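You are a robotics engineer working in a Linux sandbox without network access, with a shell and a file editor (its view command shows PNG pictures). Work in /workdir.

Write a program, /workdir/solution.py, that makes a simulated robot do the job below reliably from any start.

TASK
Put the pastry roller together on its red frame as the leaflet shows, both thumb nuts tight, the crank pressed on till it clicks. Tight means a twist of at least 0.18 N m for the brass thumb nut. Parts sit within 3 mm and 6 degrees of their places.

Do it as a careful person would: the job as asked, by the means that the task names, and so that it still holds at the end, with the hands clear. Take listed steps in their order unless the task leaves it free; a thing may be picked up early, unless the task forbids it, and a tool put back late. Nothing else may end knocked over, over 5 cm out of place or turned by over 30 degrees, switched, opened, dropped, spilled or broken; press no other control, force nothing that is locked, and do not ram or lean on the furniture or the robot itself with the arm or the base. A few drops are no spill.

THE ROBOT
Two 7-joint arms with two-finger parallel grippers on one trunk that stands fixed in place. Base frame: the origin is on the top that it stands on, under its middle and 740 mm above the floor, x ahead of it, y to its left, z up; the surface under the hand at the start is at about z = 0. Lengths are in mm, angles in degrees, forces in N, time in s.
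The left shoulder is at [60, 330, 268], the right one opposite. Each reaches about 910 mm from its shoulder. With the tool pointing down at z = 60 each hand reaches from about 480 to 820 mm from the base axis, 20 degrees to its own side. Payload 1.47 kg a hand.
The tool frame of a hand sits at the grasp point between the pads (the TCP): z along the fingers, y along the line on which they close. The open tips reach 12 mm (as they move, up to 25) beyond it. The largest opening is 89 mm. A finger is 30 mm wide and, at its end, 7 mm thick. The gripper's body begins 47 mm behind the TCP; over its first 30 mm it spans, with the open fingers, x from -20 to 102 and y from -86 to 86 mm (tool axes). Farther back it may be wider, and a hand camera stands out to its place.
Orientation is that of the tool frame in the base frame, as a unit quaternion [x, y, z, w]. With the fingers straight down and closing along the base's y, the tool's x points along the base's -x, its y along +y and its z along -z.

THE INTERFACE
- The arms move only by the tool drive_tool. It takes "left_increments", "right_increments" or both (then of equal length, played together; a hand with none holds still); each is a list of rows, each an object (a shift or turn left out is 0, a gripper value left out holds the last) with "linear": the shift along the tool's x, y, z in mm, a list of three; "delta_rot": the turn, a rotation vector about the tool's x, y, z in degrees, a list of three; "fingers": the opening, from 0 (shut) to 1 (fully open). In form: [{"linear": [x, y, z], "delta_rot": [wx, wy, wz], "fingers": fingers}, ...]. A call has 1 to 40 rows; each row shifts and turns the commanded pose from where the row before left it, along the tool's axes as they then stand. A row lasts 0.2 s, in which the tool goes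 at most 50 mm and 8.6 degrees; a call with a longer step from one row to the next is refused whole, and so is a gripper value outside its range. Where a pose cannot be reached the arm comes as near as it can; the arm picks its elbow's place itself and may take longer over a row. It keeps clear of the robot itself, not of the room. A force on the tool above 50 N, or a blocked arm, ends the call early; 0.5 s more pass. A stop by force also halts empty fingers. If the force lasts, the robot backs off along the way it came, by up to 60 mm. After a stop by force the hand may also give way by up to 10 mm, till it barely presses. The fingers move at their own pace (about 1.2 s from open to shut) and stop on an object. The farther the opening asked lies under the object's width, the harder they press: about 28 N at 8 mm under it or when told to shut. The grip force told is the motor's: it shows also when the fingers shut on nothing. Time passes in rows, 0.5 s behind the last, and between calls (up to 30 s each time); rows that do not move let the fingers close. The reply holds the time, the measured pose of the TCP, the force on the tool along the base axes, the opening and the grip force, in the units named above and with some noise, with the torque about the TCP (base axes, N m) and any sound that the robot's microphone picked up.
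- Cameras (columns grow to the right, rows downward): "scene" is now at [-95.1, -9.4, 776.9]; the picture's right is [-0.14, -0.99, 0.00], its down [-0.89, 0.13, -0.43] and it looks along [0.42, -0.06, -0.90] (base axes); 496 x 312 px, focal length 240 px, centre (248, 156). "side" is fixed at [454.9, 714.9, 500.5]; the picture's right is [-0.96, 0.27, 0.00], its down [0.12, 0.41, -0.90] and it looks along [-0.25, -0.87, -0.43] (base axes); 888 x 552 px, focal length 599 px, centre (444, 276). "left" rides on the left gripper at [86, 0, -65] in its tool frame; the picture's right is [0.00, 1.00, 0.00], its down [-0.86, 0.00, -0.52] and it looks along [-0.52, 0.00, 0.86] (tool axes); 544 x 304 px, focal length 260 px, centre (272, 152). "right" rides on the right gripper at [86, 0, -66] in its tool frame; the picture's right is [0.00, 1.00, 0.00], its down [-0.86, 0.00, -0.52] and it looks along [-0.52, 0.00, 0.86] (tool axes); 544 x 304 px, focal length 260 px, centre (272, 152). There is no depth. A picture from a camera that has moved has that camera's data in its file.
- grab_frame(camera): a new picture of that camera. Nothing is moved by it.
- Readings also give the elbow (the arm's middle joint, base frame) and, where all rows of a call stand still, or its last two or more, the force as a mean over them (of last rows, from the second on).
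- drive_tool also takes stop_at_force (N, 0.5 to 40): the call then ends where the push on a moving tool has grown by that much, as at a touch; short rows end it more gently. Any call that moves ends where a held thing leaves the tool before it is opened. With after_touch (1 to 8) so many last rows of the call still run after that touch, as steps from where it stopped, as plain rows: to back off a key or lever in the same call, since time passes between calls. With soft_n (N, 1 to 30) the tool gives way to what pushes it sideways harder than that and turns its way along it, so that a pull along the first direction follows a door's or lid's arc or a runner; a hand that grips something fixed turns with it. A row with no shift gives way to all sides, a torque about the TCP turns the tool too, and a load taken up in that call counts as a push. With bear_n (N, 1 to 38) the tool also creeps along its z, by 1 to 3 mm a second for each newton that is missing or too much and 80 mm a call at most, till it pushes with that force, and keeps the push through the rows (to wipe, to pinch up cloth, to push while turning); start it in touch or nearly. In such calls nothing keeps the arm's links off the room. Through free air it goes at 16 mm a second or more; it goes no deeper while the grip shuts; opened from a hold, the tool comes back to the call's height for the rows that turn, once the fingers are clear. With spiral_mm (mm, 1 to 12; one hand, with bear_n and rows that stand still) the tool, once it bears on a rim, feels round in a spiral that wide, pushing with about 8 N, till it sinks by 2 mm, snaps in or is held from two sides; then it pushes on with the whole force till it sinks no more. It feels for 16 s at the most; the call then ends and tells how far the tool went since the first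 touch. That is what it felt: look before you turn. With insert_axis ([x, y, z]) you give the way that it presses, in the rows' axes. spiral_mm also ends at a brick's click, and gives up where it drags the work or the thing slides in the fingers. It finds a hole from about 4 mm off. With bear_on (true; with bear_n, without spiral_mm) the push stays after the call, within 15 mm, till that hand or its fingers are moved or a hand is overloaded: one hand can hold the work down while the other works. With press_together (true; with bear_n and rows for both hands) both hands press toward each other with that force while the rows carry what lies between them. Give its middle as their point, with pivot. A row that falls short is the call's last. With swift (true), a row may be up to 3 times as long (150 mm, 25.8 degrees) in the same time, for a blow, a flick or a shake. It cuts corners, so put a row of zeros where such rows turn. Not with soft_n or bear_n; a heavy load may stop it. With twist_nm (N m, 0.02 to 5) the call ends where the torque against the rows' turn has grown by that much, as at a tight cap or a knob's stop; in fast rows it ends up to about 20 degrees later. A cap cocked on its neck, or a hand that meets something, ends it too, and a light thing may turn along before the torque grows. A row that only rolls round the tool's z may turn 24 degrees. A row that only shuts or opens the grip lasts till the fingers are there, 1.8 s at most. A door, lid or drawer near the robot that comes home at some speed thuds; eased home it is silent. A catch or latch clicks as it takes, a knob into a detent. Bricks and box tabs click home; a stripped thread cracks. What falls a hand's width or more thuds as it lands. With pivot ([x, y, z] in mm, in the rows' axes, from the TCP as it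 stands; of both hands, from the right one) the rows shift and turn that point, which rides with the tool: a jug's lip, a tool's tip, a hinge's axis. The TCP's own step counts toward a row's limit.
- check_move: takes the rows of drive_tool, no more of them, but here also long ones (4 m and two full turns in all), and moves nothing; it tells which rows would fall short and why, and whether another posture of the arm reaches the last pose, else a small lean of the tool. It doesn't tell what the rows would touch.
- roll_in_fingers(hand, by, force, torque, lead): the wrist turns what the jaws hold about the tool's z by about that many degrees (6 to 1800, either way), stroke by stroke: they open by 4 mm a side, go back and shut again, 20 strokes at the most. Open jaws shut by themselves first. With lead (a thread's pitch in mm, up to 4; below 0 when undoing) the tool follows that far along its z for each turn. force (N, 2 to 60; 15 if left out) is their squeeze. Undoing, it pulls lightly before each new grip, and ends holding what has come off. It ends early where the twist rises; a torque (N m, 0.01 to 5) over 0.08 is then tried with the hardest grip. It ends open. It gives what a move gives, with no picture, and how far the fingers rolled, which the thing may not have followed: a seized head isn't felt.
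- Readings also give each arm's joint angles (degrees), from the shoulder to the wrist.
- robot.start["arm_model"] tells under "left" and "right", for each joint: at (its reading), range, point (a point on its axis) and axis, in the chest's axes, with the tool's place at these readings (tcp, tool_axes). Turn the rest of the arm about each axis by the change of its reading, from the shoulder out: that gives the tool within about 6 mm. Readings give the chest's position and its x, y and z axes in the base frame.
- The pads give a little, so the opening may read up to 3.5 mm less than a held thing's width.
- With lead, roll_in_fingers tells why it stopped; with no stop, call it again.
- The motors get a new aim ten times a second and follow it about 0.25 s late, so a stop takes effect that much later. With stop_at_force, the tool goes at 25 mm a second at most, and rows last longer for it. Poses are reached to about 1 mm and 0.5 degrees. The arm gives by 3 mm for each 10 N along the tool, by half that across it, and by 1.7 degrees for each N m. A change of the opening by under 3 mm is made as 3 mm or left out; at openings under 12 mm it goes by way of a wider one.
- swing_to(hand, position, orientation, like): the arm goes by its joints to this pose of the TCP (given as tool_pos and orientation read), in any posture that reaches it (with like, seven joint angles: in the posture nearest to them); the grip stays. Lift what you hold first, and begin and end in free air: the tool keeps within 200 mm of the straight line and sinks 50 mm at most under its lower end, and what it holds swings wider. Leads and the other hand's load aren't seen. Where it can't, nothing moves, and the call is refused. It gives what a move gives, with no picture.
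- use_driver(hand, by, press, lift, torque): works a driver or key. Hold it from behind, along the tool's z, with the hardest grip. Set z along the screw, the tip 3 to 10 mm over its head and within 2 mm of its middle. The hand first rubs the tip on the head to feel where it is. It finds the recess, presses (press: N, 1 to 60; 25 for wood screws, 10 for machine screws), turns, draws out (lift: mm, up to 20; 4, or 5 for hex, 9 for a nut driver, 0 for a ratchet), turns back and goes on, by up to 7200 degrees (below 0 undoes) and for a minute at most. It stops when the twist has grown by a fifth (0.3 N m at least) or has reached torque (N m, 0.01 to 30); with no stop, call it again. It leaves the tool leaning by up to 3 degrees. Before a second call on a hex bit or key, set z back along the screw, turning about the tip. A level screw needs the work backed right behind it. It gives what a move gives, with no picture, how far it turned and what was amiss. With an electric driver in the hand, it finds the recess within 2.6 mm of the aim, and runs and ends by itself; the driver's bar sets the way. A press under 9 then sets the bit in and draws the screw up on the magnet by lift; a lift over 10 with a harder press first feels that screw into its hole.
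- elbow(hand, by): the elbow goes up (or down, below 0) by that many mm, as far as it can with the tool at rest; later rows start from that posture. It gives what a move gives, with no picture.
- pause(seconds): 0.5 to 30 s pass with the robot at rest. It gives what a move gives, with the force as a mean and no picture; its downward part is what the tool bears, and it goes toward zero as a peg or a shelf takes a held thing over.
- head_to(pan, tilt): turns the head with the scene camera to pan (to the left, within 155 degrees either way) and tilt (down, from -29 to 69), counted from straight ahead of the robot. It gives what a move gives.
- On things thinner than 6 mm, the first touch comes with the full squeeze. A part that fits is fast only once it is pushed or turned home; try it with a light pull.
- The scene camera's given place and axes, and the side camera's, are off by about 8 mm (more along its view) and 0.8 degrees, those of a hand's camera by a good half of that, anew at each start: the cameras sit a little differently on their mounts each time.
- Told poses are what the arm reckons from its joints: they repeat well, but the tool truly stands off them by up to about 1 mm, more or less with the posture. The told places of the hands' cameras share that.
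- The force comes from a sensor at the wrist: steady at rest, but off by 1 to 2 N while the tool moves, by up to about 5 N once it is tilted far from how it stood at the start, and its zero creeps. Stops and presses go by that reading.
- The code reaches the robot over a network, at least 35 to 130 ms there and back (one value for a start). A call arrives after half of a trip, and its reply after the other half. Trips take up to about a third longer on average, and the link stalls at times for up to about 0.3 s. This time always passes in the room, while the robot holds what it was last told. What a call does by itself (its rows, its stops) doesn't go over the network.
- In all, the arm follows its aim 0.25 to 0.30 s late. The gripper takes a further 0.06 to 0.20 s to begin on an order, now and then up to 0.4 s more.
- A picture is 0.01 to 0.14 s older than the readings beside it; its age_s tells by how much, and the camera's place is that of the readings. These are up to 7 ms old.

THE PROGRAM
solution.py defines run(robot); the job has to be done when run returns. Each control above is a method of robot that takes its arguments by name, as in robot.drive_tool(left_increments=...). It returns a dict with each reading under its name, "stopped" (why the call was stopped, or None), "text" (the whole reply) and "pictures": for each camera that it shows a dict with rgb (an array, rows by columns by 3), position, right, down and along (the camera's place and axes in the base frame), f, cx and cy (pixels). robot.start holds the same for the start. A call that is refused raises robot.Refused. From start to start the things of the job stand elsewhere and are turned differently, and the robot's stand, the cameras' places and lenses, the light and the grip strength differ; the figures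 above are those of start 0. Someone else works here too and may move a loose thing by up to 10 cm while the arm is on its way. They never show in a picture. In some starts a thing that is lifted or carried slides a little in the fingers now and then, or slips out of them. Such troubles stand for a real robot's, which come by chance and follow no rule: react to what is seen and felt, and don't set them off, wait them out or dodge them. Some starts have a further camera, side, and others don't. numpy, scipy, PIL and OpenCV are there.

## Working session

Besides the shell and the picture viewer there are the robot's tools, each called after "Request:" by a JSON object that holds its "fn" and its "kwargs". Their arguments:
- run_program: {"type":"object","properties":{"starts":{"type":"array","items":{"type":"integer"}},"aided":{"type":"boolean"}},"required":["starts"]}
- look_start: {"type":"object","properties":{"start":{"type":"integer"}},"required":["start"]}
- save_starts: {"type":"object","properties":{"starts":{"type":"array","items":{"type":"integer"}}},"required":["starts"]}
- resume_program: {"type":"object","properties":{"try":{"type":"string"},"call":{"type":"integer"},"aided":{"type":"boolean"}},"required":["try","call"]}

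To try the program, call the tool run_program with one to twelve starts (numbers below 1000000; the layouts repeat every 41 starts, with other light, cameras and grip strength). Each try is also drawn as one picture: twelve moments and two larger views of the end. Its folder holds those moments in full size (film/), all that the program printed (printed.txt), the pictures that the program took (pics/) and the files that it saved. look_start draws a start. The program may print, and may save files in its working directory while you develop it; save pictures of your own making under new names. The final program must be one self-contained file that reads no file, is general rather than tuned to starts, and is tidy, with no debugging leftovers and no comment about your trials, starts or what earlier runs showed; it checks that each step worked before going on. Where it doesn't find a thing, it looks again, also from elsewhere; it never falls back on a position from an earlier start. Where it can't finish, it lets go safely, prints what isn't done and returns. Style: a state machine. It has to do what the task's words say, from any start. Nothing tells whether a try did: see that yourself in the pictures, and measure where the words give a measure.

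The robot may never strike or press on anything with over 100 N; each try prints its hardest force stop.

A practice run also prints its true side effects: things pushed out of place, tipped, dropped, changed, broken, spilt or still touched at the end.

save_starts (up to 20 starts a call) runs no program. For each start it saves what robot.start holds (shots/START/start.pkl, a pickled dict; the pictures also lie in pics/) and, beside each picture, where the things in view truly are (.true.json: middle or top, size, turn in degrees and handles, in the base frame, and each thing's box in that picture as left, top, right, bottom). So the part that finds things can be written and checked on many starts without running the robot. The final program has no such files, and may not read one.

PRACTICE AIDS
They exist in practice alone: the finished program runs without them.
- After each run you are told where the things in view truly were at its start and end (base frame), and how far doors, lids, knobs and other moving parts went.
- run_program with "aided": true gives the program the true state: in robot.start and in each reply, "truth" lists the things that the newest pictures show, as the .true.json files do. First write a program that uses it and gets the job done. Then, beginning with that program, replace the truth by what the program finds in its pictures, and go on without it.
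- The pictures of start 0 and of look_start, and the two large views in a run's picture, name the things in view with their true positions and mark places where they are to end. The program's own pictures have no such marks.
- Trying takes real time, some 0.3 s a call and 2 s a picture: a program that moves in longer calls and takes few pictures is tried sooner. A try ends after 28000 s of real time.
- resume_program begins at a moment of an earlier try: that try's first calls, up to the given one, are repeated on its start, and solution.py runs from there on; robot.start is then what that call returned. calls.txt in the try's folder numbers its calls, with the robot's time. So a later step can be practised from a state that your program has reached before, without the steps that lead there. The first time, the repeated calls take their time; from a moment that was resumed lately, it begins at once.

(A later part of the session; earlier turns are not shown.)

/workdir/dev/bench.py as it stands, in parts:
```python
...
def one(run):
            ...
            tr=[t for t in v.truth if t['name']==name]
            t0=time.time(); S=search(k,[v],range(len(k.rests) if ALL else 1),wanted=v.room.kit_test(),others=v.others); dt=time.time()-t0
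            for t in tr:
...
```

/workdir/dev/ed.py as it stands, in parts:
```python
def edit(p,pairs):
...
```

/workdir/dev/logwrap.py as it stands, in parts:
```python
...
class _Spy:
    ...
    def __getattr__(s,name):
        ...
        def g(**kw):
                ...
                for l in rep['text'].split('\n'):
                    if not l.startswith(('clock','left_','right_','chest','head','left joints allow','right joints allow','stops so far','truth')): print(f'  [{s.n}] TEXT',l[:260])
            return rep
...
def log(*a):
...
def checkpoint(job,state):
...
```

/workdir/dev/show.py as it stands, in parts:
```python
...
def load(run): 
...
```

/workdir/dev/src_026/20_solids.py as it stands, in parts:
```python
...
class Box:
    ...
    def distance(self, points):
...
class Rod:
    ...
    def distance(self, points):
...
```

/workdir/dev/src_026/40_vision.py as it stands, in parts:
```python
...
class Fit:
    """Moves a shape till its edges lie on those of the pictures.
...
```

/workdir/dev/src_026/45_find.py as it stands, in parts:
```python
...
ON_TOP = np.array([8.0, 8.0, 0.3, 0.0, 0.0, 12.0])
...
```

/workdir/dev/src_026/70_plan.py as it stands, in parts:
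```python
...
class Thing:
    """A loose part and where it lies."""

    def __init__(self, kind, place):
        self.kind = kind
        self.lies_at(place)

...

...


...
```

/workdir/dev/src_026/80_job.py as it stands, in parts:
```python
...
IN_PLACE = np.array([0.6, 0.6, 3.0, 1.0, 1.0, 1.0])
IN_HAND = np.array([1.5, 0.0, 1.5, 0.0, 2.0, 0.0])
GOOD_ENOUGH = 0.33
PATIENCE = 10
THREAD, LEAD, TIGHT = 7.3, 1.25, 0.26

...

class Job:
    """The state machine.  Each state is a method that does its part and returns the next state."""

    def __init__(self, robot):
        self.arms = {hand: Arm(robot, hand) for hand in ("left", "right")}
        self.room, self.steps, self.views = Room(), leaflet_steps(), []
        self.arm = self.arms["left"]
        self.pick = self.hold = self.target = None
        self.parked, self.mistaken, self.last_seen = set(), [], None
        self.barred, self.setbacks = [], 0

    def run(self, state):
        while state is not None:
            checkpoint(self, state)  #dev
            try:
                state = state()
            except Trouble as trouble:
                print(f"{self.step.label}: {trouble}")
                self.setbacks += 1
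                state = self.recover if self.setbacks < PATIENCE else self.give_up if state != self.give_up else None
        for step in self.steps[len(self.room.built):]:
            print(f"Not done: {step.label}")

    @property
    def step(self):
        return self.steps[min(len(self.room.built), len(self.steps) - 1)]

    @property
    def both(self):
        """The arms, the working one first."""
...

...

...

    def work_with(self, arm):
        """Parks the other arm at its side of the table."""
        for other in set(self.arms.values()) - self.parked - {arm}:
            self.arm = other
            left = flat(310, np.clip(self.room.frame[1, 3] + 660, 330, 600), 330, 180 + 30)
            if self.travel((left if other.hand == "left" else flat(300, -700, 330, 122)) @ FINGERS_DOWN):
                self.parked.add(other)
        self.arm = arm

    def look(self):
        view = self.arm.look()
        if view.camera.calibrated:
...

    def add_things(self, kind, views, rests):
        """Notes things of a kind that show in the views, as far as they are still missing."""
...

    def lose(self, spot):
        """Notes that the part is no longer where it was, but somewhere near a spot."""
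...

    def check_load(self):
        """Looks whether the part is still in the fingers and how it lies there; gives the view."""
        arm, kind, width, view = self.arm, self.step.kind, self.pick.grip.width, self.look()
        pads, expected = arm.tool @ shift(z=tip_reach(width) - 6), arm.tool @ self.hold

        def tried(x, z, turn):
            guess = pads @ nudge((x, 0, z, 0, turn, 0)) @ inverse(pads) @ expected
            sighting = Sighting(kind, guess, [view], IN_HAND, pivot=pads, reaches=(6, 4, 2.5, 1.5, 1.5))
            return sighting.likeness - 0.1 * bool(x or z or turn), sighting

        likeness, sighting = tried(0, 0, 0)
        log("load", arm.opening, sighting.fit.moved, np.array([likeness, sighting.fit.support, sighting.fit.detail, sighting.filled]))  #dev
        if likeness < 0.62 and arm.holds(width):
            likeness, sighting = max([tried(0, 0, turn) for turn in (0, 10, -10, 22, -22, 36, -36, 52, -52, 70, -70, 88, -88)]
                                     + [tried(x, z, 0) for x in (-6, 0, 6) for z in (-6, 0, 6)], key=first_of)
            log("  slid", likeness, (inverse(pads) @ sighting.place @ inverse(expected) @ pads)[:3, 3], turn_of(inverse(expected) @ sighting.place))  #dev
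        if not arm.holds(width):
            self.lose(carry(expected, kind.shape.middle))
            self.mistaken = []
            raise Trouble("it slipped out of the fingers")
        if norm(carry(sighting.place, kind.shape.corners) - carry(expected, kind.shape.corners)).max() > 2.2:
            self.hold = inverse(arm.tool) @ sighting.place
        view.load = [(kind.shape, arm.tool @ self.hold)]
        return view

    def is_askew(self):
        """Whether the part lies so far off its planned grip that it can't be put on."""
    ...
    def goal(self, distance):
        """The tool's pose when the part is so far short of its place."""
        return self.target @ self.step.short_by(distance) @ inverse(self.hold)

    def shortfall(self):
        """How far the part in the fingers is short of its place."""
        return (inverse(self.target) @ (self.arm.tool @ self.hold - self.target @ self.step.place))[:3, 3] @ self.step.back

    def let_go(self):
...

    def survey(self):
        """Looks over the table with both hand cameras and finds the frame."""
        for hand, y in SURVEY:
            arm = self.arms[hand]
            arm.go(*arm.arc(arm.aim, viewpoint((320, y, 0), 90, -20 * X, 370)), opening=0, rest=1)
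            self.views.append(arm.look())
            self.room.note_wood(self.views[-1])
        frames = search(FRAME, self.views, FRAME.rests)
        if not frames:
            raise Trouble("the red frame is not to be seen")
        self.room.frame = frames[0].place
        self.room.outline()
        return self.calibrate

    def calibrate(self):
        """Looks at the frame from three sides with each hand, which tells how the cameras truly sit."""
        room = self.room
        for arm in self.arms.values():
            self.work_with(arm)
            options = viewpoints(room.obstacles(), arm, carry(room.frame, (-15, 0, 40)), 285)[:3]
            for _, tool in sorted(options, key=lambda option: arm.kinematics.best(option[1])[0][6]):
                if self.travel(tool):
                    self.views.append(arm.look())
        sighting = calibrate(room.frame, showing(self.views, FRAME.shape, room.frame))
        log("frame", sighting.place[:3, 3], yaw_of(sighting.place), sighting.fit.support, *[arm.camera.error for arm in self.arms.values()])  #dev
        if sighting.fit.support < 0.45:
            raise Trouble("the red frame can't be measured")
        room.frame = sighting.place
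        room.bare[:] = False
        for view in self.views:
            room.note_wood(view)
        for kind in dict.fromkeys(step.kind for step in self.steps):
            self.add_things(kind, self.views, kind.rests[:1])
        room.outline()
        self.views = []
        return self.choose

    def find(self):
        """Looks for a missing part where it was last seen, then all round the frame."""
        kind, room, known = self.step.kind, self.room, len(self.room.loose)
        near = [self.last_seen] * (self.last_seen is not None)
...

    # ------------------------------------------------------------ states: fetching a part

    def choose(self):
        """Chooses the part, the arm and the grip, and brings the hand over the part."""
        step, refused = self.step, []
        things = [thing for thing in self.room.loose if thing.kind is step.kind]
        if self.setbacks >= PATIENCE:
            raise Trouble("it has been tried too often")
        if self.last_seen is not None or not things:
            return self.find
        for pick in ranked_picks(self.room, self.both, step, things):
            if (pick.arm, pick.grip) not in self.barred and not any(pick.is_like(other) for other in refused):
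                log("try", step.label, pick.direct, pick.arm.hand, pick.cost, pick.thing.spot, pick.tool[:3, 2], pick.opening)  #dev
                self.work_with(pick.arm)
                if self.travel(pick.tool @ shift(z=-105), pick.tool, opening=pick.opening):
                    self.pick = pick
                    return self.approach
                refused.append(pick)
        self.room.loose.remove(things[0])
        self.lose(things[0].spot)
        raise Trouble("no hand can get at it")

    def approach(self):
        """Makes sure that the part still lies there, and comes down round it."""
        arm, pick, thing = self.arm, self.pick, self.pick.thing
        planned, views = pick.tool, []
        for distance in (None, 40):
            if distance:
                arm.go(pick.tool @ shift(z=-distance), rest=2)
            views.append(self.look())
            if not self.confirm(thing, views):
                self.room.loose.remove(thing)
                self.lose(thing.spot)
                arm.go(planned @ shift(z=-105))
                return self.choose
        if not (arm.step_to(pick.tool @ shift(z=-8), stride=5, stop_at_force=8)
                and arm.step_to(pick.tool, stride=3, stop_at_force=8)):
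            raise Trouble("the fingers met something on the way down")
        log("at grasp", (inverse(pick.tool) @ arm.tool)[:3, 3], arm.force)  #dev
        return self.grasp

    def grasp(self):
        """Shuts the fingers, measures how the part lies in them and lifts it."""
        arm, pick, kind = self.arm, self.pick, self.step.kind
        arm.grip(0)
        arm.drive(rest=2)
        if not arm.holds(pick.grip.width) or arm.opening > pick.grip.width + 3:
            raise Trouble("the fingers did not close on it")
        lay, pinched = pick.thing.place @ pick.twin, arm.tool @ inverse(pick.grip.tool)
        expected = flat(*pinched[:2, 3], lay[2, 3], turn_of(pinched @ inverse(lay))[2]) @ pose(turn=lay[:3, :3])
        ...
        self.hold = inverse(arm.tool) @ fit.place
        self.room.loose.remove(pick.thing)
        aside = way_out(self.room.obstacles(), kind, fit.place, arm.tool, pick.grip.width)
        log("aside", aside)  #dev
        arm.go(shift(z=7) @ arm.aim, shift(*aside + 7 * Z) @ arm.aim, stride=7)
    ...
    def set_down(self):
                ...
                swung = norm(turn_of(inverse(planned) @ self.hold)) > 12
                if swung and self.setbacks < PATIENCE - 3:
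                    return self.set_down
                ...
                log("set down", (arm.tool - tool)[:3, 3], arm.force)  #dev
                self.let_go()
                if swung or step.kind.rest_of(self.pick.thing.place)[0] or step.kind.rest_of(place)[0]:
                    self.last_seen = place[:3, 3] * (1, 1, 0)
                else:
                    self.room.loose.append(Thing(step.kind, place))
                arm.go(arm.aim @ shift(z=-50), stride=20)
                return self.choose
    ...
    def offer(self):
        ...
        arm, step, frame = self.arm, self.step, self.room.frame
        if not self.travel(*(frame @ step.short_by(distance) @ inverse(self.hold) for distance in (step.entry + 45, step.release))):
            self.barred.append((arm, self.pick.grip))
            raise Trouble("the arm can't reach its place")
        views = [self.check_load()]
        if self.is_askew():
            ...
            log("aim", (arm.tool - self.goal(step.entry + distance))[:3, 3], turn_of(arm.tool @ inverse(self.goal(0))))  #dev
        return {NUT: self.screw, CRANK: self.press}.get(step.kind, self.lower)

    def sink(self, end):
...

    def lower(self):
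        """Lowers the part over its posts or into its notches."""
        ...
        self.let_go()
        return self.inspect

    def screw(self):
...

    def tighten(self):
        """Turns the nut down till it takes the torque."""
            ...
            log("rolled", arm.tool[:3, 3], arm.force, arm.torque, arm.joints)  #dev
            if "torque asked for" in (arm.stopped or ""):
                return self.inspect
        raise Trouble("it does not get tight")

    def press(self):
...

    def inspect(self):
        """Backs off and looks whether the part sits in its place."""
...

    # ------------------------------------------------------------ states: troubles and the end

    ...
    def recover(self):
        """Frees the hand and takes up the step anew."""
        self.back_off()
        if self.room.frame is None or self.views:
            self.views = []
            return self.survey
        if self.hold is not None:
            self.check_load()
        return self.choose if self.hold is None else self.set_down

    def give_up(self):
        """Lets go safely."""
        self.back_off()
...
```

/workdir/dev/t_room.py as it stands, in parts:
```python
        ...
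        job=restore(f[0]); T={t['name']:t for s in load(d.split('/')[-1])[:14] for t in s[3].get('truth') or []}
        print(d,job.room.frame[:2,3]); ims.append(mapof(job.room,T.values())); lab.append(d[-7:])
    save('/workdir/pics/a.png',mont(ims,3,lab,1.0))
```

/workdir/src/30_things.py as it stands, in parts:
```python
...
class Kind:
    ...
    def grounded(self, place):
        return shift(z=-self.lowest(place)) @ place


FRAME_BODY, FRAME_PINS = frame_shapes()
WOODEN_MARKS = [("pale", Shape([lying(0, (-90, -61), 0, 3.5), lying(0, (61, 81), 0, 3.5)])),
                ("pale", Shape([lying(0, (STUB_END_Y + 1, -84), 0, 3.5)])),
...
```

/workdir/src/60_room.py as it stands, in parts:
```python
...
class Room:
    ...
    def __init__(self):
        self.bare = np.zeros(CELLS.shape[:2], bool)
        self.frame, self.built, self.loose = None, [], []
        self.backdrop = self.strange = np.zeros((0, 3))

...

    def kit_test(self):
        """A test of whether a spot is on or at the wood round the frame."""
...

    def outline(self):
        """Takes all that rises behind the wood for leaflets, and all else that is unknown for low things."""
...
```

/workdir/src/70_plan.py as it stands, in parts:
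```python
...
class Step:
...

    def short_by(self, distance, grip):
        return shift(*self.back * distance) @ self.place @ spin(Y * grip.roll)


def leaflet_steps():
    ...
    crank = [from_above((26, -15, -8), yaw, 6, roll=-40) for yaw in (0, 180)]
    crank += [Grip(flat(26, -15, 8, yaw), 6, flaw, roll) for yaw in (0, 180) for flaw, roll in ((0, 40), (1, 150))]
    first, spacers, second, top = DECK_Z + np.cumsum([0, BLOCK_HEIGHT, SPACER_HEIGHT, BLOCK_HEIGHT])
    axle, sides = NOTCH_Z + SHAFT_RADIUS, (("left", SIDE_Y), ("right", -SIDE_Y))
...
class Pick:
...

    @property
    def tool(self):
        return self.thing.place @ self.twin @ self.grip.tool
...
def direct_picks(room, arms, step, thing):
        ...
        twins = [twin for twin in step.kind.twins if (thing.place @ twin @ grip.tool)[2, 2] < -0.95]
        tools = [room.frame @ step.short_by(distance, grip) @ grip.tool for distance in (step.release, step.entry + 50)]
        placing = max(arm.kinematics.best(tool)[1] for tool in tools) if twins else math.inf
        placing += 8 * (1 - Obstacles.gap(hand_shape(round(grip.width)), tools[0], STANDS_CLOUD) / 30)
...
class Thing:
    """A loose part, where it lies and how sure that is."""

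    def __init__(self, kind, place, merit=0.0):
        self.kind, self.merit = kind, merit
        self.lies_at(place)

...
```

```bash
cd /workdir && cat > /tmp/e.py <<'E'
exec(open('/workdir/dev/ed.py').read())
edit('70_plan.py',[
("    crank += [Grip(flat(26, -15, 8, yaw), 6, flaw, roll) for yaw in (0, 180) for flaw, roll in ((0, 40), (1, 150))]\n",
 "    crank += [Grip(flat(26.5, -15, 2.5, yaw), 6, roll=65) for yaw in (0, 180)]\n"),
('''    """A loose part, where it lies and how sure that is."""

    def __init__(self, kind, place, merit=0.0):
        self.kind, self.merit = kind, merit
''','''    """A loose part and where it lies."""

    def __init__(self, kind, place):
        self.kind = kind
'''),
('''    def short_by(self, distance, grip):
        return shift(*self.back * distance) @ self.place @ spin(Y * grip.roll)
''','''    def short_by(self, distance, roll=0.0):
        return shift(*self.back * distance) @ self.place @ spin(Y * roll)
'''),
("        tools = [room.frame @ step.short_by(distance, grip) @ grip.tool for distance in (step.release, step.entry + 50)]\n",
 "        tools = [room.frame @ step.short_by(short, grip.roll) @ grip.tool for short in (step.release, step.entry + 50)]\n"),
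])
edit('80_job.py',[
(("GOOD_ENOUGH = 0.33","THREAD, LEAD"),"PATIENCE = 24\n"),
(("class Job:","    @property\n    def step"),'''class Job:
    """The state machine.  Each state is a method that does its part and returns the next state."""

    def __init__(self, robot):
        self.arms = {hand: Arm(robot, hand) for hand in ("left", "right")}
        self.room, self.steps, self.views = Room(), leaflet_steps(), []
        self.arm, self.parked, self.refusal = self.arms["left"], set(), robot.Refused
        self.pick = self.hold = self.target = self.last_seen = None
        self.begin_step()

    def begin_step(self):
        """Forgets what went wrong with the step before."""
        self.setbacks = self.vain_searches = 0
        self.mistaken, self.failed_picks, self.failed_grips = [], [], []

    def run(self, state):
        last_resorts = iter([self.give_up, self.give_up, self.withdraw])
        while state is not None:
            checkpoint(self, state)  #dev
            try:
                state = state()
            except (Trouble, self.refusal) as trouble:
                print(f"{self.step.label}: {trouble}")
                self.setbacks += 1
                state = self.recover if self.setbacks < PATIENCE else next(last_resorts, None)
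        for step in self.steps[len(self.room.built):]:
            print(f"Not done: {step.label}")

'''),
(("    def work_with(self, arm):","    def look(self):"),'''    def work_with(self, arm):
        """Parks the other arm at its side of the table."""
        spots = {"left": flat(310, np.clip(self.room.frame[1, 3] + 660, 330, 600), 330, 210),
                 "right": flat(300, -700, 330, 122)}
        for other in set(self.arms.values()) - self.parked - {arm}:
            self.arm, goal = other, spots[other.hand] @ FINGERS_DOWN
            if self.travel(goal) or other.drive(raised(other.aim, 300)) and other.swing(goal):
                self.parked.add(other)
        self.arm = arm

'''),
(("    def add_things(self","    def lose(self"),'''    def missing(self, kind):
        """How many parts of a kind are still needed and not known to lie anywhere."""
        needed = sum(step.kind is kind for step in self.steps[len(self.room.built):])
        return needed - len(self.room.lying(kind))

    def note_things(self, sightings, views, least):
        """Notes missing parts that were sighted; of two that claim one spot the likelier counts."""
        room = self.room
        for sighting in sorted(sightings, key=lambda found: -found.merit):
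            kind, rivals = sighting.kind, [thing for thing in room.loose if overlap(thing, sighting)]
            log("sighting", kind.name, sighting.spot, sighting.place[2, :3], sighting.merit, len(rivals))  #dev
            if (sighting.merit > least and self.missing(kind) and not room.is_in_the_work(sighting)
                    and all(kind.gap(sighting.place, place) > 5 for place in self.mistaken)
                    and all(thing.kind is not kind
                            and Sighting(thing.kind, thing.place, views).merit < sighting.merit - 0.1 for thing in rivals)):
                room.loose = [thing for thing in room.loose if thing not in rivals] + [Thing(kind, sighting.place)]

    def confirm(self, thing, views, least):
        """Fits a loose thing to views; False if the last of them doesn't show it."""
        others = self.room.shapes()
        fit = Fit(thing.kind.shape, thing.place, views, ON_TOP, others=others, reaches=(6, 4, 2.5, 1.5))
        sighting = Sighting(thing.kind, fit.place, views[-1:], others=others, reaches=(2.5, 1.5))
        log("confirm", thing.kind.name, sighting.spot, fit.moved, np.array([sighting.merit, fit.support, fit.detail, fit.seen, sighting.filled, sighting.apart]))  #dev
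        if sighting.merit > least:
            thing.lies_at(fit.place)
        return sighting.merit > least

    def sight_on_frame(self, views):
        """How far short of its place the views show the part, and where; (None, None) if they don't."""
        step, room = self.step, self.room
        sightings = [Sighting(step.kind, room.frame @ step.short_by(short), views, IN_PLACE, room.shapes())
                     for short in np.arange(0, step.entry + 1, 5)]
        best = sightings[0] if sightings[0].likeness > 0.7 else max(sightings, key=lambda found: found.likeness)
        short = (inverse(room.frame) @ best.place - step.place)[:3, 3] @ step.back
        log("on frame", short, best.fit.moved, np.array([best.likeness, best.fit.support, best.fit.detail, best.fit.seen, best.filled]))  #dev
        return (short, best.place) if best.likeness > 0.52 else (None, None)

'''),
(("    def check_load(self):","    def is_askew"),'''    def check_load(self):
        """Looks whether the part is still in the fingers and how it lies there; gives the view."""
        arm, kind, width, view = self.arm, self.step.kind, self.pick.grip.width, self.look()
        pads, expected = arm.tool @ shift(z=tip_reach(width) - 6), arm.tool @ self.hold
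        if not arm.holds(width):
            self.lose(carry(expected, kind.shape.middle))
            raise Trouble("it slipped out of the fingers")

        def slid(x=0, z=0, turn=0):
            guess = pads @ nudge((x, 0, z, 0, turn, 0)) @ inverse(pads) @ expected
            sighting = Sighting(kind, guess, [view], IN_HAND, pivot=pads, reaches=(6, 4, 2.5, 1.5, 1.5))
            return sighting.likeness - (0.16 if x or z or turn else 0.08), sighting.place

        options = [(Sighting(kind, expected, [view], 0.15 * IN_HAND, pivot=pads).likeness, expected), slid()]
        if max(options, key=first_of)[0] < 0.58:
            options += [slid(turn=side * turn) for turn in (10, 22, 36, 52, 70, 88) for side in (-1, 1)]
            options += [slid(x, z) for x in (-6, 0, 6) for z in (-6, 0, 6)]
        place = max(options, key=first_of)[1]
        log("load", arm.opening, np.array([options[0][0], options[1][0], max(options, key=first_of)[0]]), *[np.r_[(inverse(pads) @ p @ inverse(expected) @ pads)[[0, 2], 3], turn_of(inverse(pads) @ p @ inverse(expected) @ pads)[1]] for p in (options[1][1], place)])  #dev
        if kind.gap(place, expected) > 1.5:
            log("  SLID")  #dev
            self.hold = inverse(arm.tool) @ place
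        view.load = [(kind.shape, arm.tool @ self.hold)]
        return view

'''),
("        return self.target @ self.step.short_by(distance) @ inverse(self.hold)",
 "        return self.target @ self.step.short_by(distance, self.pick.grip.roll) @ inverse(self.hold)"),
("        return (inverse(self.target) @ (self.arm.tool @ self.hold - self.target @ self.step.place))[:3, 3] @ self.step.back",
 "        return (inverse(self.target) @ self.arm.tool @ self.hold - self.step.place)[:3, 3] @ self.step.back"),
(("    def survey(self):","    # ------------------------------------------------------------ states: fetching"),'''    def survey(self):
        """Looks over the table with both hand cameras and finds the frame."""
        self.views = []
        for hand, y in SURVEY:
            self.arm = arm = self.arms[hand]
            goal = viewpoint((320, y, 0), 90, -20 * X, 370)
            if any(view.camera is arm.camera for view in self.views) or not arm.swing(goal):
                arm.go(*arm.arc(arm.aim, goal))
            arm.go(goal, opening=0, rest=5)
            self.views.append(arm.look())
            self.room.note_wood(self.views[-1])
        frames = search(FRAME, self.views, [0])
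        if not frames:
            self.setbacks += PATIENCE // 3
            raise Trouble("the red frame is not to be seen")
        self.room.frame = frames[0].place
        self.room.outline()
        return self.calibrate

    def calibrate(self):
        """Looks at the frame from three sides with each hand, which tells how the cameras truly sit."""
        room = self.room
        for arm in self.arms.values():
            self.work_with(arm)
            options = viewpoints(room.obstacles(), arm, carry(room.frame, (-15, 0, 40)), 285)[:3]
            for _, tool in sorted(options, key=lambda option: arm.kinematics.best(option[1])[0][6]):
                if self.travel(tool):
                    self.views.append(arm.look())
        sighting = calibrate(room.frame, showing(self.views, FRAME.shape, room.frame))
        log("frame", sighting.place[:3, 3], yaw_of(sighting.place), sighting.fit.support, *[arm.camera.error for arm in self.arms.values()])  #dev
        if sighting.fit.support < 0.45:
            raise Trouble("the red frame can't be measured")
        room.frame, room.measured = sighting.place, True
        room.bare[:] = False
        for view in self.views:
            room.note_wood(view)
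        kinds = dict.fromkeys(step.kind for step in self.steps)
        self.note_things([found for kind in kinds for found in room.search(kind, self.views, [0])], self.views, 0.42)
        room.outline()
        self.views = []
        self.begin_step()
        return self.choose

    def find(self):
        """Looks for a missing part where it was last seen, then all round the frame and on it."""
        kind, room, missing = self.step.kind, self.room, self.missing(self.step.kind)
        targets = [(x, y, 0) for y in (0, -240, 240, -380, 380) for x in (-170, 90)] + [(0, 0, DECK_Z)]
        targets = list(carry(room.frame, targets))
        if self.last_seen is not None:
            targets = [self.last_seen] + sorted(targets, key=lambda target: norm(target - self.last_seen))
        for target in targets:
            views = self.look_at(target, 300, 2)
            if norm((target - room.frame[:3, 3])[:2]) < 110 and views and self.sight_on_frame(views)[0] is not None:
                self.last_seen = None
                return self.inspect
            self.note_things(room.search(kind, views, range(len(kind.rests))), views, 0.5 - 0.07 * self.vain_searches)
            if self.missing(kind) < missing:
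                self.last_seen = None
                return self.choose
        self.last_seen, self.mistaken = None, []
        self.vain_searches += 1
        self.setbacks += PATIENCE // 4
        raise Trouble("it is not to be found")

'''),
(("    def choose(self):","    def grasp(self):"),'''    def choose(self):
        """Chooses the part, the arm and the grip, and brings the hand over the part."""
        step, things, ruled_out = self.step, self.room.lying(self.step.kind), list(self.failed_picks)
        if self.setbacks >= PATIENCE:
            raise Trouble("it has been tried too often")
        if self.last_seen is not None or not things:
            return self.find
        for pick in ranked_picks(self.room, self.both, step, things):
            if (pick.arm, pick.grip) not in self.failed_grips and not any(pick.is_like(other) for other in ruled_out):
                log("try", step.label, pick.direct, pick.arm.hand, pick.cost, pick.thing.spot, pick.tool[:3, 2], pick.opening)  #dev
                self.work_with(pick.arm)
                if self.travel(pick.tool @ shift(z=-105), pick.tool, opening=pick.opening):
                    self.pick = pick
                    return self.approach
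                ruled_out.append(pick)
        if not self.failed_picks and not self.failed_grips:
            self.room.loose.remove(things[0])
            self.mistaken.append(things[0].place)
            self.lose(things[0].spot)
        self.failed_picks, self.failed_grips = [], []
        raise Trouble("no hand can get at it")

    def approach(self):
        """Makes sure that the part still lies there, and comes down round it."""
        arm, pick, thing = self.arm, self.pick, self.pick.thing
        above, views = pick.tool @ shift(z=-105), []
        for least in (0.5 - 0.07 * self.vain_searches, 0.3):
            if views:
                arm.go(pick.tool @ shift(z=-40), rest=2)
            views.append(self.look())
            if not self.confirm(thing, views, least):
                self.room.loose.remove(thing)
                self.mistaken.append(thing.place)
                self.lose(thing.spot)
                arm.go(above)
                return self.choose
        if not (arm.step_to(pick.tool @ shift(z=-8), stride=5, stop_at_force=8)
                and arm.step_to(pick.tool, stride=3, stop_at_force=8)):
            self.failed_picks.append(pick)
            raise Trouble("the fingers met something on the way down")
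        log("at grasp", (inverse(pick.tool) @ arm.tool)[:3, 3], arm.force)  #dev
        return self.grasp

    def shut(self):
        """Shuts the fingers on the part."""
        self.arm.grip(0)
        self.arm.drive(rest=2)
        if not self.arm.holds(self.pick.grip.width) or self.arm.opening > self.pick.grip.width + 3:
            self.failed_picks.append(self.pick)
            raise Trouble("the fingers did not close on it")

'''),
('''        arm.grip(0)
        arm.drive(rest=2)
        if not arm.holds(pick.grip.width) or arm.opening > pick.grip.width + 3:
            raise Trouble("the fingers did not close on it")
        lay,''','''        self.shut()
        lay,'''),
("        self.room.loose.remove(pick.thing)\n","        self.room.loose.remove(pick.thing)\n        self.mistaken = []\n"),
("if swung and self.setbacks < PATIENCE - 3:","if swung and self.setbacks < PATIENCE:"),
(("                if swung or step.kind.rest_of","                arm.go(arm.aim @ shift(z=-50), stride=20)"),'''                if swung or max(rest[2, :3] @ (place @ twin)[2, :3] for rest in step.kind.rests for twin in step.kind.twins) < 0.99:
                    self.last_seen = place[:3, 3] * (1, 1, 0)
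                else:
                    self.room.loose.append(Thing(step.kind, step.kind.grounded(place)))
'''),
(("        if not self.travel(*(frame @ step.short_by","        views = [self.check_load()]"),'''        places = [frame @ step.short_by(short, self.pick.grip.roll) for short in (step.entry + 45, step.release)]
        if not self.travel(*(place @ inverse(self.hold) for place in places)):
            self.failed_grips.append((arm, self.pick.grip))
            raise Trouble("the arm can't reach its place")
'''),
("        return {NUT: self.screw, CRANK: self.press}.get(step.kind, self.lower)\n",
'''        return self.put_on

    @property
    def put_on(self):
        """The state that takes the part the rest of its way."""
        return {NUT: self.screw, CRANK: self.press}.get(self.step.kind, self.lower)
'''),
(("    def lower(self):","    def tighten(self):"),'''    def work_on(self, end, enough):
        """Sinks the part, feeling for the holes wherever it is stopped farther short than is enough."""
        for _ in range(6):
            if self.sink(end) or self.shortfall() < enough or not self.arm.holds(self.pick.grip.width):
                return
            if not self.feel():
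                break
        if self.shortfall() > enough + 1.5 and self.arm.holds(self.pick.grip.width):
            raise Trouble("it does not go on")

    def lower(self):
        """Lowers the part over its posts or into its notches."""
        self.work_on(self.step.release or -1.5, self.step.release + 2)
        self.let_go()
        return self.withdraw_from_part

    def screw(self):
        """Sets the nut on its stud and the open fingers evenly round it."""
        self.work_on(-1.5, THREAD + 2)
        centred = self.target @ self.step.short_by(self.shortfall()) @ self.pick.grip.tool
        held = self.arm.holds(self.pick.grip.width)
        self.let_go()
        return self.tighten if held and self.arm.step_to(centred, stride=2, stop_at_force=8) else self.withdraw_from_part

'''),
('''                return self.inspect
        raise Trouble("it does not get tight")''','''                self.fastened = True
                break
        return self.withdraw_from_part'''),
('''        self.let_go()
        return self.inspect

    def inspect(self):''','''        self.fastened = True
        self.let_go()
        return self.withdraw_from_part

    def inspect(self):'''),
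(("    def inspect(self):","    # ------------------------------------------------------------ states: troubles"),'''    def withdraw_from_part(self):
        """Backs the open hand off the part."""
        self.last_seen = carry(self.room.frame, self.step.place[:3, 3])
        self.arm.go(self.arm.aim @ shift(z=-50), stride=12)
        self.arm.go(raised(self.arm.aim, STUD_Z + 45), opening=self.pick.grip.width + 30, rest=1)
        return self.inspect

    def inspect(self):
        """Looks whether the part sits in its place."""
        step, room = self.step, self.room
        short, place = self.sight_on_frame([self.look()])
        if short is None or short > 3:
            short, place = self.sight_on_frame(self.look_at(carry(room.frame, step.place[:3, 3]), 230, 2) or [self.look()])
        if short is None:
            self.lose(carry(room.frame, step.place[:3, 3]))
            raise Trouble("it is not in its place")
        self.last_seen = None
        if short > 3.5 or step.kind in (NUT, CRANK) and not self.fastened:
            self.stuck = Thing(step.kind, place)
            return self.regrip
        room.built.append((step.kind, room.frame @ step.place))
        self.begin_step()
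        return self.choose if len(room.built) < len(self.steps) else self.withdraw

    def regrip(self):
        """Takes hold of a part that has stayed on its way, to go on with it."""
        self.setbacks += 2
        self.last_seen = self.stuck.spot
        for pick in sorted(direct_picks(self.room, self.both, self.step, self.stuck), key=lambda option: option.cost):
            self.work_with(pick.arm)
            if self.setbacks < PATIENCE and self.travel(pick.tool @ shift(z=-60), pick.tool, opening=pick.opening):
                self.pick = pick
                if not self.arm.step_to(pick.tool, stride=4, stop_at_force=8):
                    raise Trouble("the fingers met something on the way down")
                self.shut()
                self.hold, self.target, self.last_seen = inverse(pick.grip.tool), self.room.frame, None
                return self.put_on
        raise Trouble("it has stuck on its way")

'''),
('''        if self.room.frame is None or self.views:
            self.views = []
            return self.survey
''','''        if not self.room.measured:
            return self.survey
'''),
("        self.setbacks = self.vain_searches = 0\n","        self.setbacks, self.vain_searches, self.fastened = 0, 0, False\n"),
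("self.pick = self.hold = self.target = self.last_seen = None","self.pick = self.hold = self.target = self.last_seen = self.stuck = None"),
('''        self.back_off()
        if self.hold is not None:
            self.set_down()
        return self.withdraw if self.room.frame is not None else None

    def withdraw(self):
        """Takes the hands clear of the work."""
        self.work_with(None)
''','''        self.back_off()
        if self.hold is not None:
            self.set_down()
        return self.withdraw

    def withdraw(self):
        """Takes the hands clear of the work."""
        if self.room.frame is not None:
            self.work_with(None)
'''),
])
edit('60_room.py',[
("        self.frame, self.built, self.loose = None, [], []\n","        self.frame, self.measured, self.built, self.loose = None, False, [], []\n"),
(("    def kit_test(self):","    def outline"),'''    def search(self, kind, views, rests):
        """Sightings of a kind of part on or at the wood round the frame."""
        near = distances_to(self.bare) < 45

        def wanted(spots):
            return (spots[:, 0] > -30) & (np.abs(spots[:, 1] - self.frame[1, 3]) < 520) & near[cell_of(spots)]

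        return search(kind, views, rests, 0.0, wanted, self.shapes())

    def is_in_the_work(self, thing):
        """Whether a thing would reach into the frame or into what is on it."""
        points = carry(thing.place, thing.kind.cloud)
        return any(np.mean(shape.distance(carry(inverse(at), points)) < -1.5) > 0.03 for shape, at in self.shapes())

    def lying(self, kind):
        return [thing for thing in self.loose if thing.kind is kind]

'''),
])
E
python3 /tmp/e.py && sed -i "s/'stops so far','truth'/'stops so far','truth','hardest press'/" dev/logwrap.py && grep -h -o "TEXT .\{0,40\}" runs/026*/out.txt | sed 's/[0-9]\+/N/g' | sort | uniq -c | sort -rn | head -20
```

```text
     80 TEXT hardest press of base, trunk or arm so f
     32 TEXT right hand out of reach, approached as f
     30 TEXT strokes: N
     30 TEXT fingers rolled: N.N
     28 TEXT left hand out of reach, approached as fa
     24 TEXT stopped in row N (right hand): the force
     14 TEXT stopped in row N (left hand): the force 
     11 TEXT the right tool went since the first touc
     10 TEXT stopped: the twist at the wrist rose to 
      5 TEXT the left tool went since the first touch
      5 TEXT stopped in row N (right hand): the forc
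      5 TEXT heard: snap
      4 TEXT stopped in row N (right hand): it sank a
      3 TEXT stopped in row N (left hand): the held t
      3 TEXT stopped in row N (left hand): it sank an
      2 TEXT the left forearm leant on something, up 
      2 TEXT stopped in row N (right hand): the held 
      2 TEXT heard: thud
      1 TEXT stopped in row N (left hand): the force
      1 TEXT stopped in row N (left hand): the arm wa
```

```bash
cd /workdir && cat > /tmp/s.py <<'E'
import pickle,numpy as np,glob
np.set_printoptions(precision=0,suppress=True,linewidth=200)
L=pickle.load(open('/workdir/runs/026_start3/log.pkl','rb'))
for n,name,kw,rd,t in L[:34]:
    if 'left_elbow' in rd and (name=='elbow' or 'left_increments' in kw) and name!='check_move': print(n,name,np.array(rd['left_tool_pos']),np.array(rd['left_elbow']),np.array(rd['left_joint angles']))
for d in sorted(glob.glob('/workdir/runs/026*')):
    L=pickle.load(open(d+'/log.pkl','rb')); e=np.array([r[3]['left_elbow']+r[3]['right_elbow'] for r in L if 'left_elbow' in r[3]])
    print(d[-7:],e.min(0),e.max(0),sum(r[1]=='elbow' for r in L))
E
python3 /tmp/s.py
```

```text
1 drive_tool [320. 319. 278.] [-106.  366.  513.] [  7. -44. -17. 146.   8.  79. -96.]
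9 drive_tool [320. 149. 279.] [-82. 375. 526.] [ 19. -40.   3. 146.  22.  68. -76.]
11 drive_tool [320. -21. 278.] [  3. 337. 560.] [ 25. -20.  20. 132.  26.  55. -58.]
16 drive_tool [ 330. -166.  262.] [118. 265. 553.] [ 33.   7.  26. 108.  11.  51. -83.]
17 drive_tool [ 287. -314.  247.] [168. 158. 486.] [ 51.  34.  28.  76. -19.  60. -99.]
18 elbow [ 287. -314.  247.] [149. 153. 490.] [  59.   32.   17.   76.  -11.   58. -104.]
21 drive_tool [ 297. -322.  249.] [141. 139. 481.] [ 65.  34.   7.  71.  -5.  61. -62.]
22 drive_tool [ 303. -331.  252.] [134. 127. 473.] [ 70.  36.   0.  67.  -1.  62. -20.]
25 drive_tool [ 311. -322.  251.] [126. 130. 478.] [73. 35. -6. 70.  4. 61. 22.]
26 drive_tool [ 318. -315.  250.] [115. 128. 480.] [ 79.  35. -16.  71.  10.  61.  63.]
29 drive_tool [379.  62. 291.] [ 58. 390. 559.] [ 66. -20. -25. 127.  -5.  64.  60.]
30 drive_tool [338. 303. 326.] [-53. 475. 502.] [ 45. -47. -26. 135. -18.  87.  54.]
31 elbow [338. 303. 326.] [-77. 415. 518.] [ 27. -42. -15. 136.  -9.  84.  44.]
32 drive_tool [321. 312. 301.] [-76. 471. 492.] [ 39. -50. -29. 140. -13.  85. -10.]
33 elbow [321. 312. 301.] [-96. 369. 519.] [ 11. -43. -10. 140.   2.  83. -27.]
_start1 [-105.  142.  474. -202. -519.  389.] [196. 387. 566. 260. -87. 566.] 5
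_start2 [-112.  116.  449. -114. -472.  438.] [ 176.  463.  562.  267. -197.  566.] 8
_start3 [-107.   97.  421. -103. -371.  487.] [ 204.  483.  565.  107. -206.  566.] 5
_start4 [-105.  212.  481. -129. -553.  378.] [ 232.  372.  565.  270. -108.  566.] 2
_start5 [-107.  191.  502. -106. -393.  499.] [ 208.  388.  566.  212. -181.  565.] 5
_start6 [-111.  165.  485. -106. -399.  465.] [ 178.  451.  566.  250. -145.  566.] 12
_start7 [-223.  169.  359. -216. -495.  374.] [ 151.  417.  566.  194. -147.  565.] 18
_start8 [-101.  205.  519. -133. -450.  473.] [ 174.  442.  565.  267. -181.  566.] 5
```

```bash
cd /workdir && cat > /tmp/e.py <<'E'
exec(open('/workdir/dev/ed.py').read())
edit('80_job.py',[
(("    def work_with(self, arm):","    def look(self):"),'''    def work_with(self, arm):
        """Parks the other arm at its side of the table; the left one swings, which keeps its elbow off the wall."""
        for other in set(self.arms.values()) - self.parked - {arm}:
            self.arm = other
            if other.hand == "left":
                goal = flat(310, np.clip(self.room.frame[1, 3] + 660, 310, 600), 330, 210) @ FINGERS_DOWN
                there = other.drive(raised(other.aim, 300)) and other.swing(goal) or self.travel(goal)
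            else:
                there = self.travel(flat(300, -700, 330, 122) @ FINGERS_DOWN)
            self.parked |= {other} if there else set()
        self.arm = arm

'''),
("if swung or max(rest[2, :3] @ (place @ twin)[2, :3] for rest in step.kind.rests for twin in step.kind.twins) < 0.99:","if swung or not step.kind.can_rest(place):"),
('''            if "torque asked for" in (arm.stopped or ""):
                self.fastened = True
                break
''','''            self.fastened = "torque asked for" in (arm.stopped or "")
            if self.fastened:
                break
'''),
("            if any(view.camera is arm.camera for view in self.views) or not arm.swing(goal):\n                arm.go(*arm.arc(arm.aim, goal))\n            arm.go(goal, opening=0, rest=5)\n",
 "            if not self.views and arm.drive(raised(arm.aim, 330), opening=0):\n                arm.swing(goal)\n            arm.go(*arm.arc(arm.aim, goal), opening=0, rest=1)\n"),
])
edit('30_things.py',[
('''        return shift(z=-self.lowest(place)) @ place
''','''        return shift(z=-self.lowest(place)) @ place

    def can_rest(self, place):
        return any(rest[2, :3] @ (place @ twin)[2, :3] > 0.99 for rest in self.rests for twin in self.twins)
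''')])
E
python3 /tmp/e.py && sed -i 's/wanted=v.room.kit_test(),others=v.others/wanted=lambda s:(s[:,0]>-30)\&(abs(s[:,1]-v.room.frame[1,3])<520)\&(distances_to(v.room.bare)<45)[cell_of(s)],others=v.others/' dev/bench.py && sed -i 's/ims.append(mapof(job.room/job.room.outline(); ims.append(mapof(job.room/' dev/t_room.py && python3 dev/build.py dev && python3 -m pyflakes solution.py 2>&1 | head; python3 dev/t_room.py 026 | cut -c1-150 | grep -v leaflet
```

```text
python3.13: No module named pyflakes
/workdir/runs/026_start1 [340.19  -9.77]
/workdir/runs/026_start2 [ 340.45 -260.37]
/workdir/runs/026_start3 [ 307.17 -367.19]
/workdir/runs/026_start4 [340.09 -59.94]
/workdir/runs/026_start5 [ 339.28 -110.21]
/workdir/runs/026_start6 [339.93 -59.92]
/workdir/runs/026_start7 [339.91 -60.19]
/workdir/runs/026_start8 [340.   -10.14]
```

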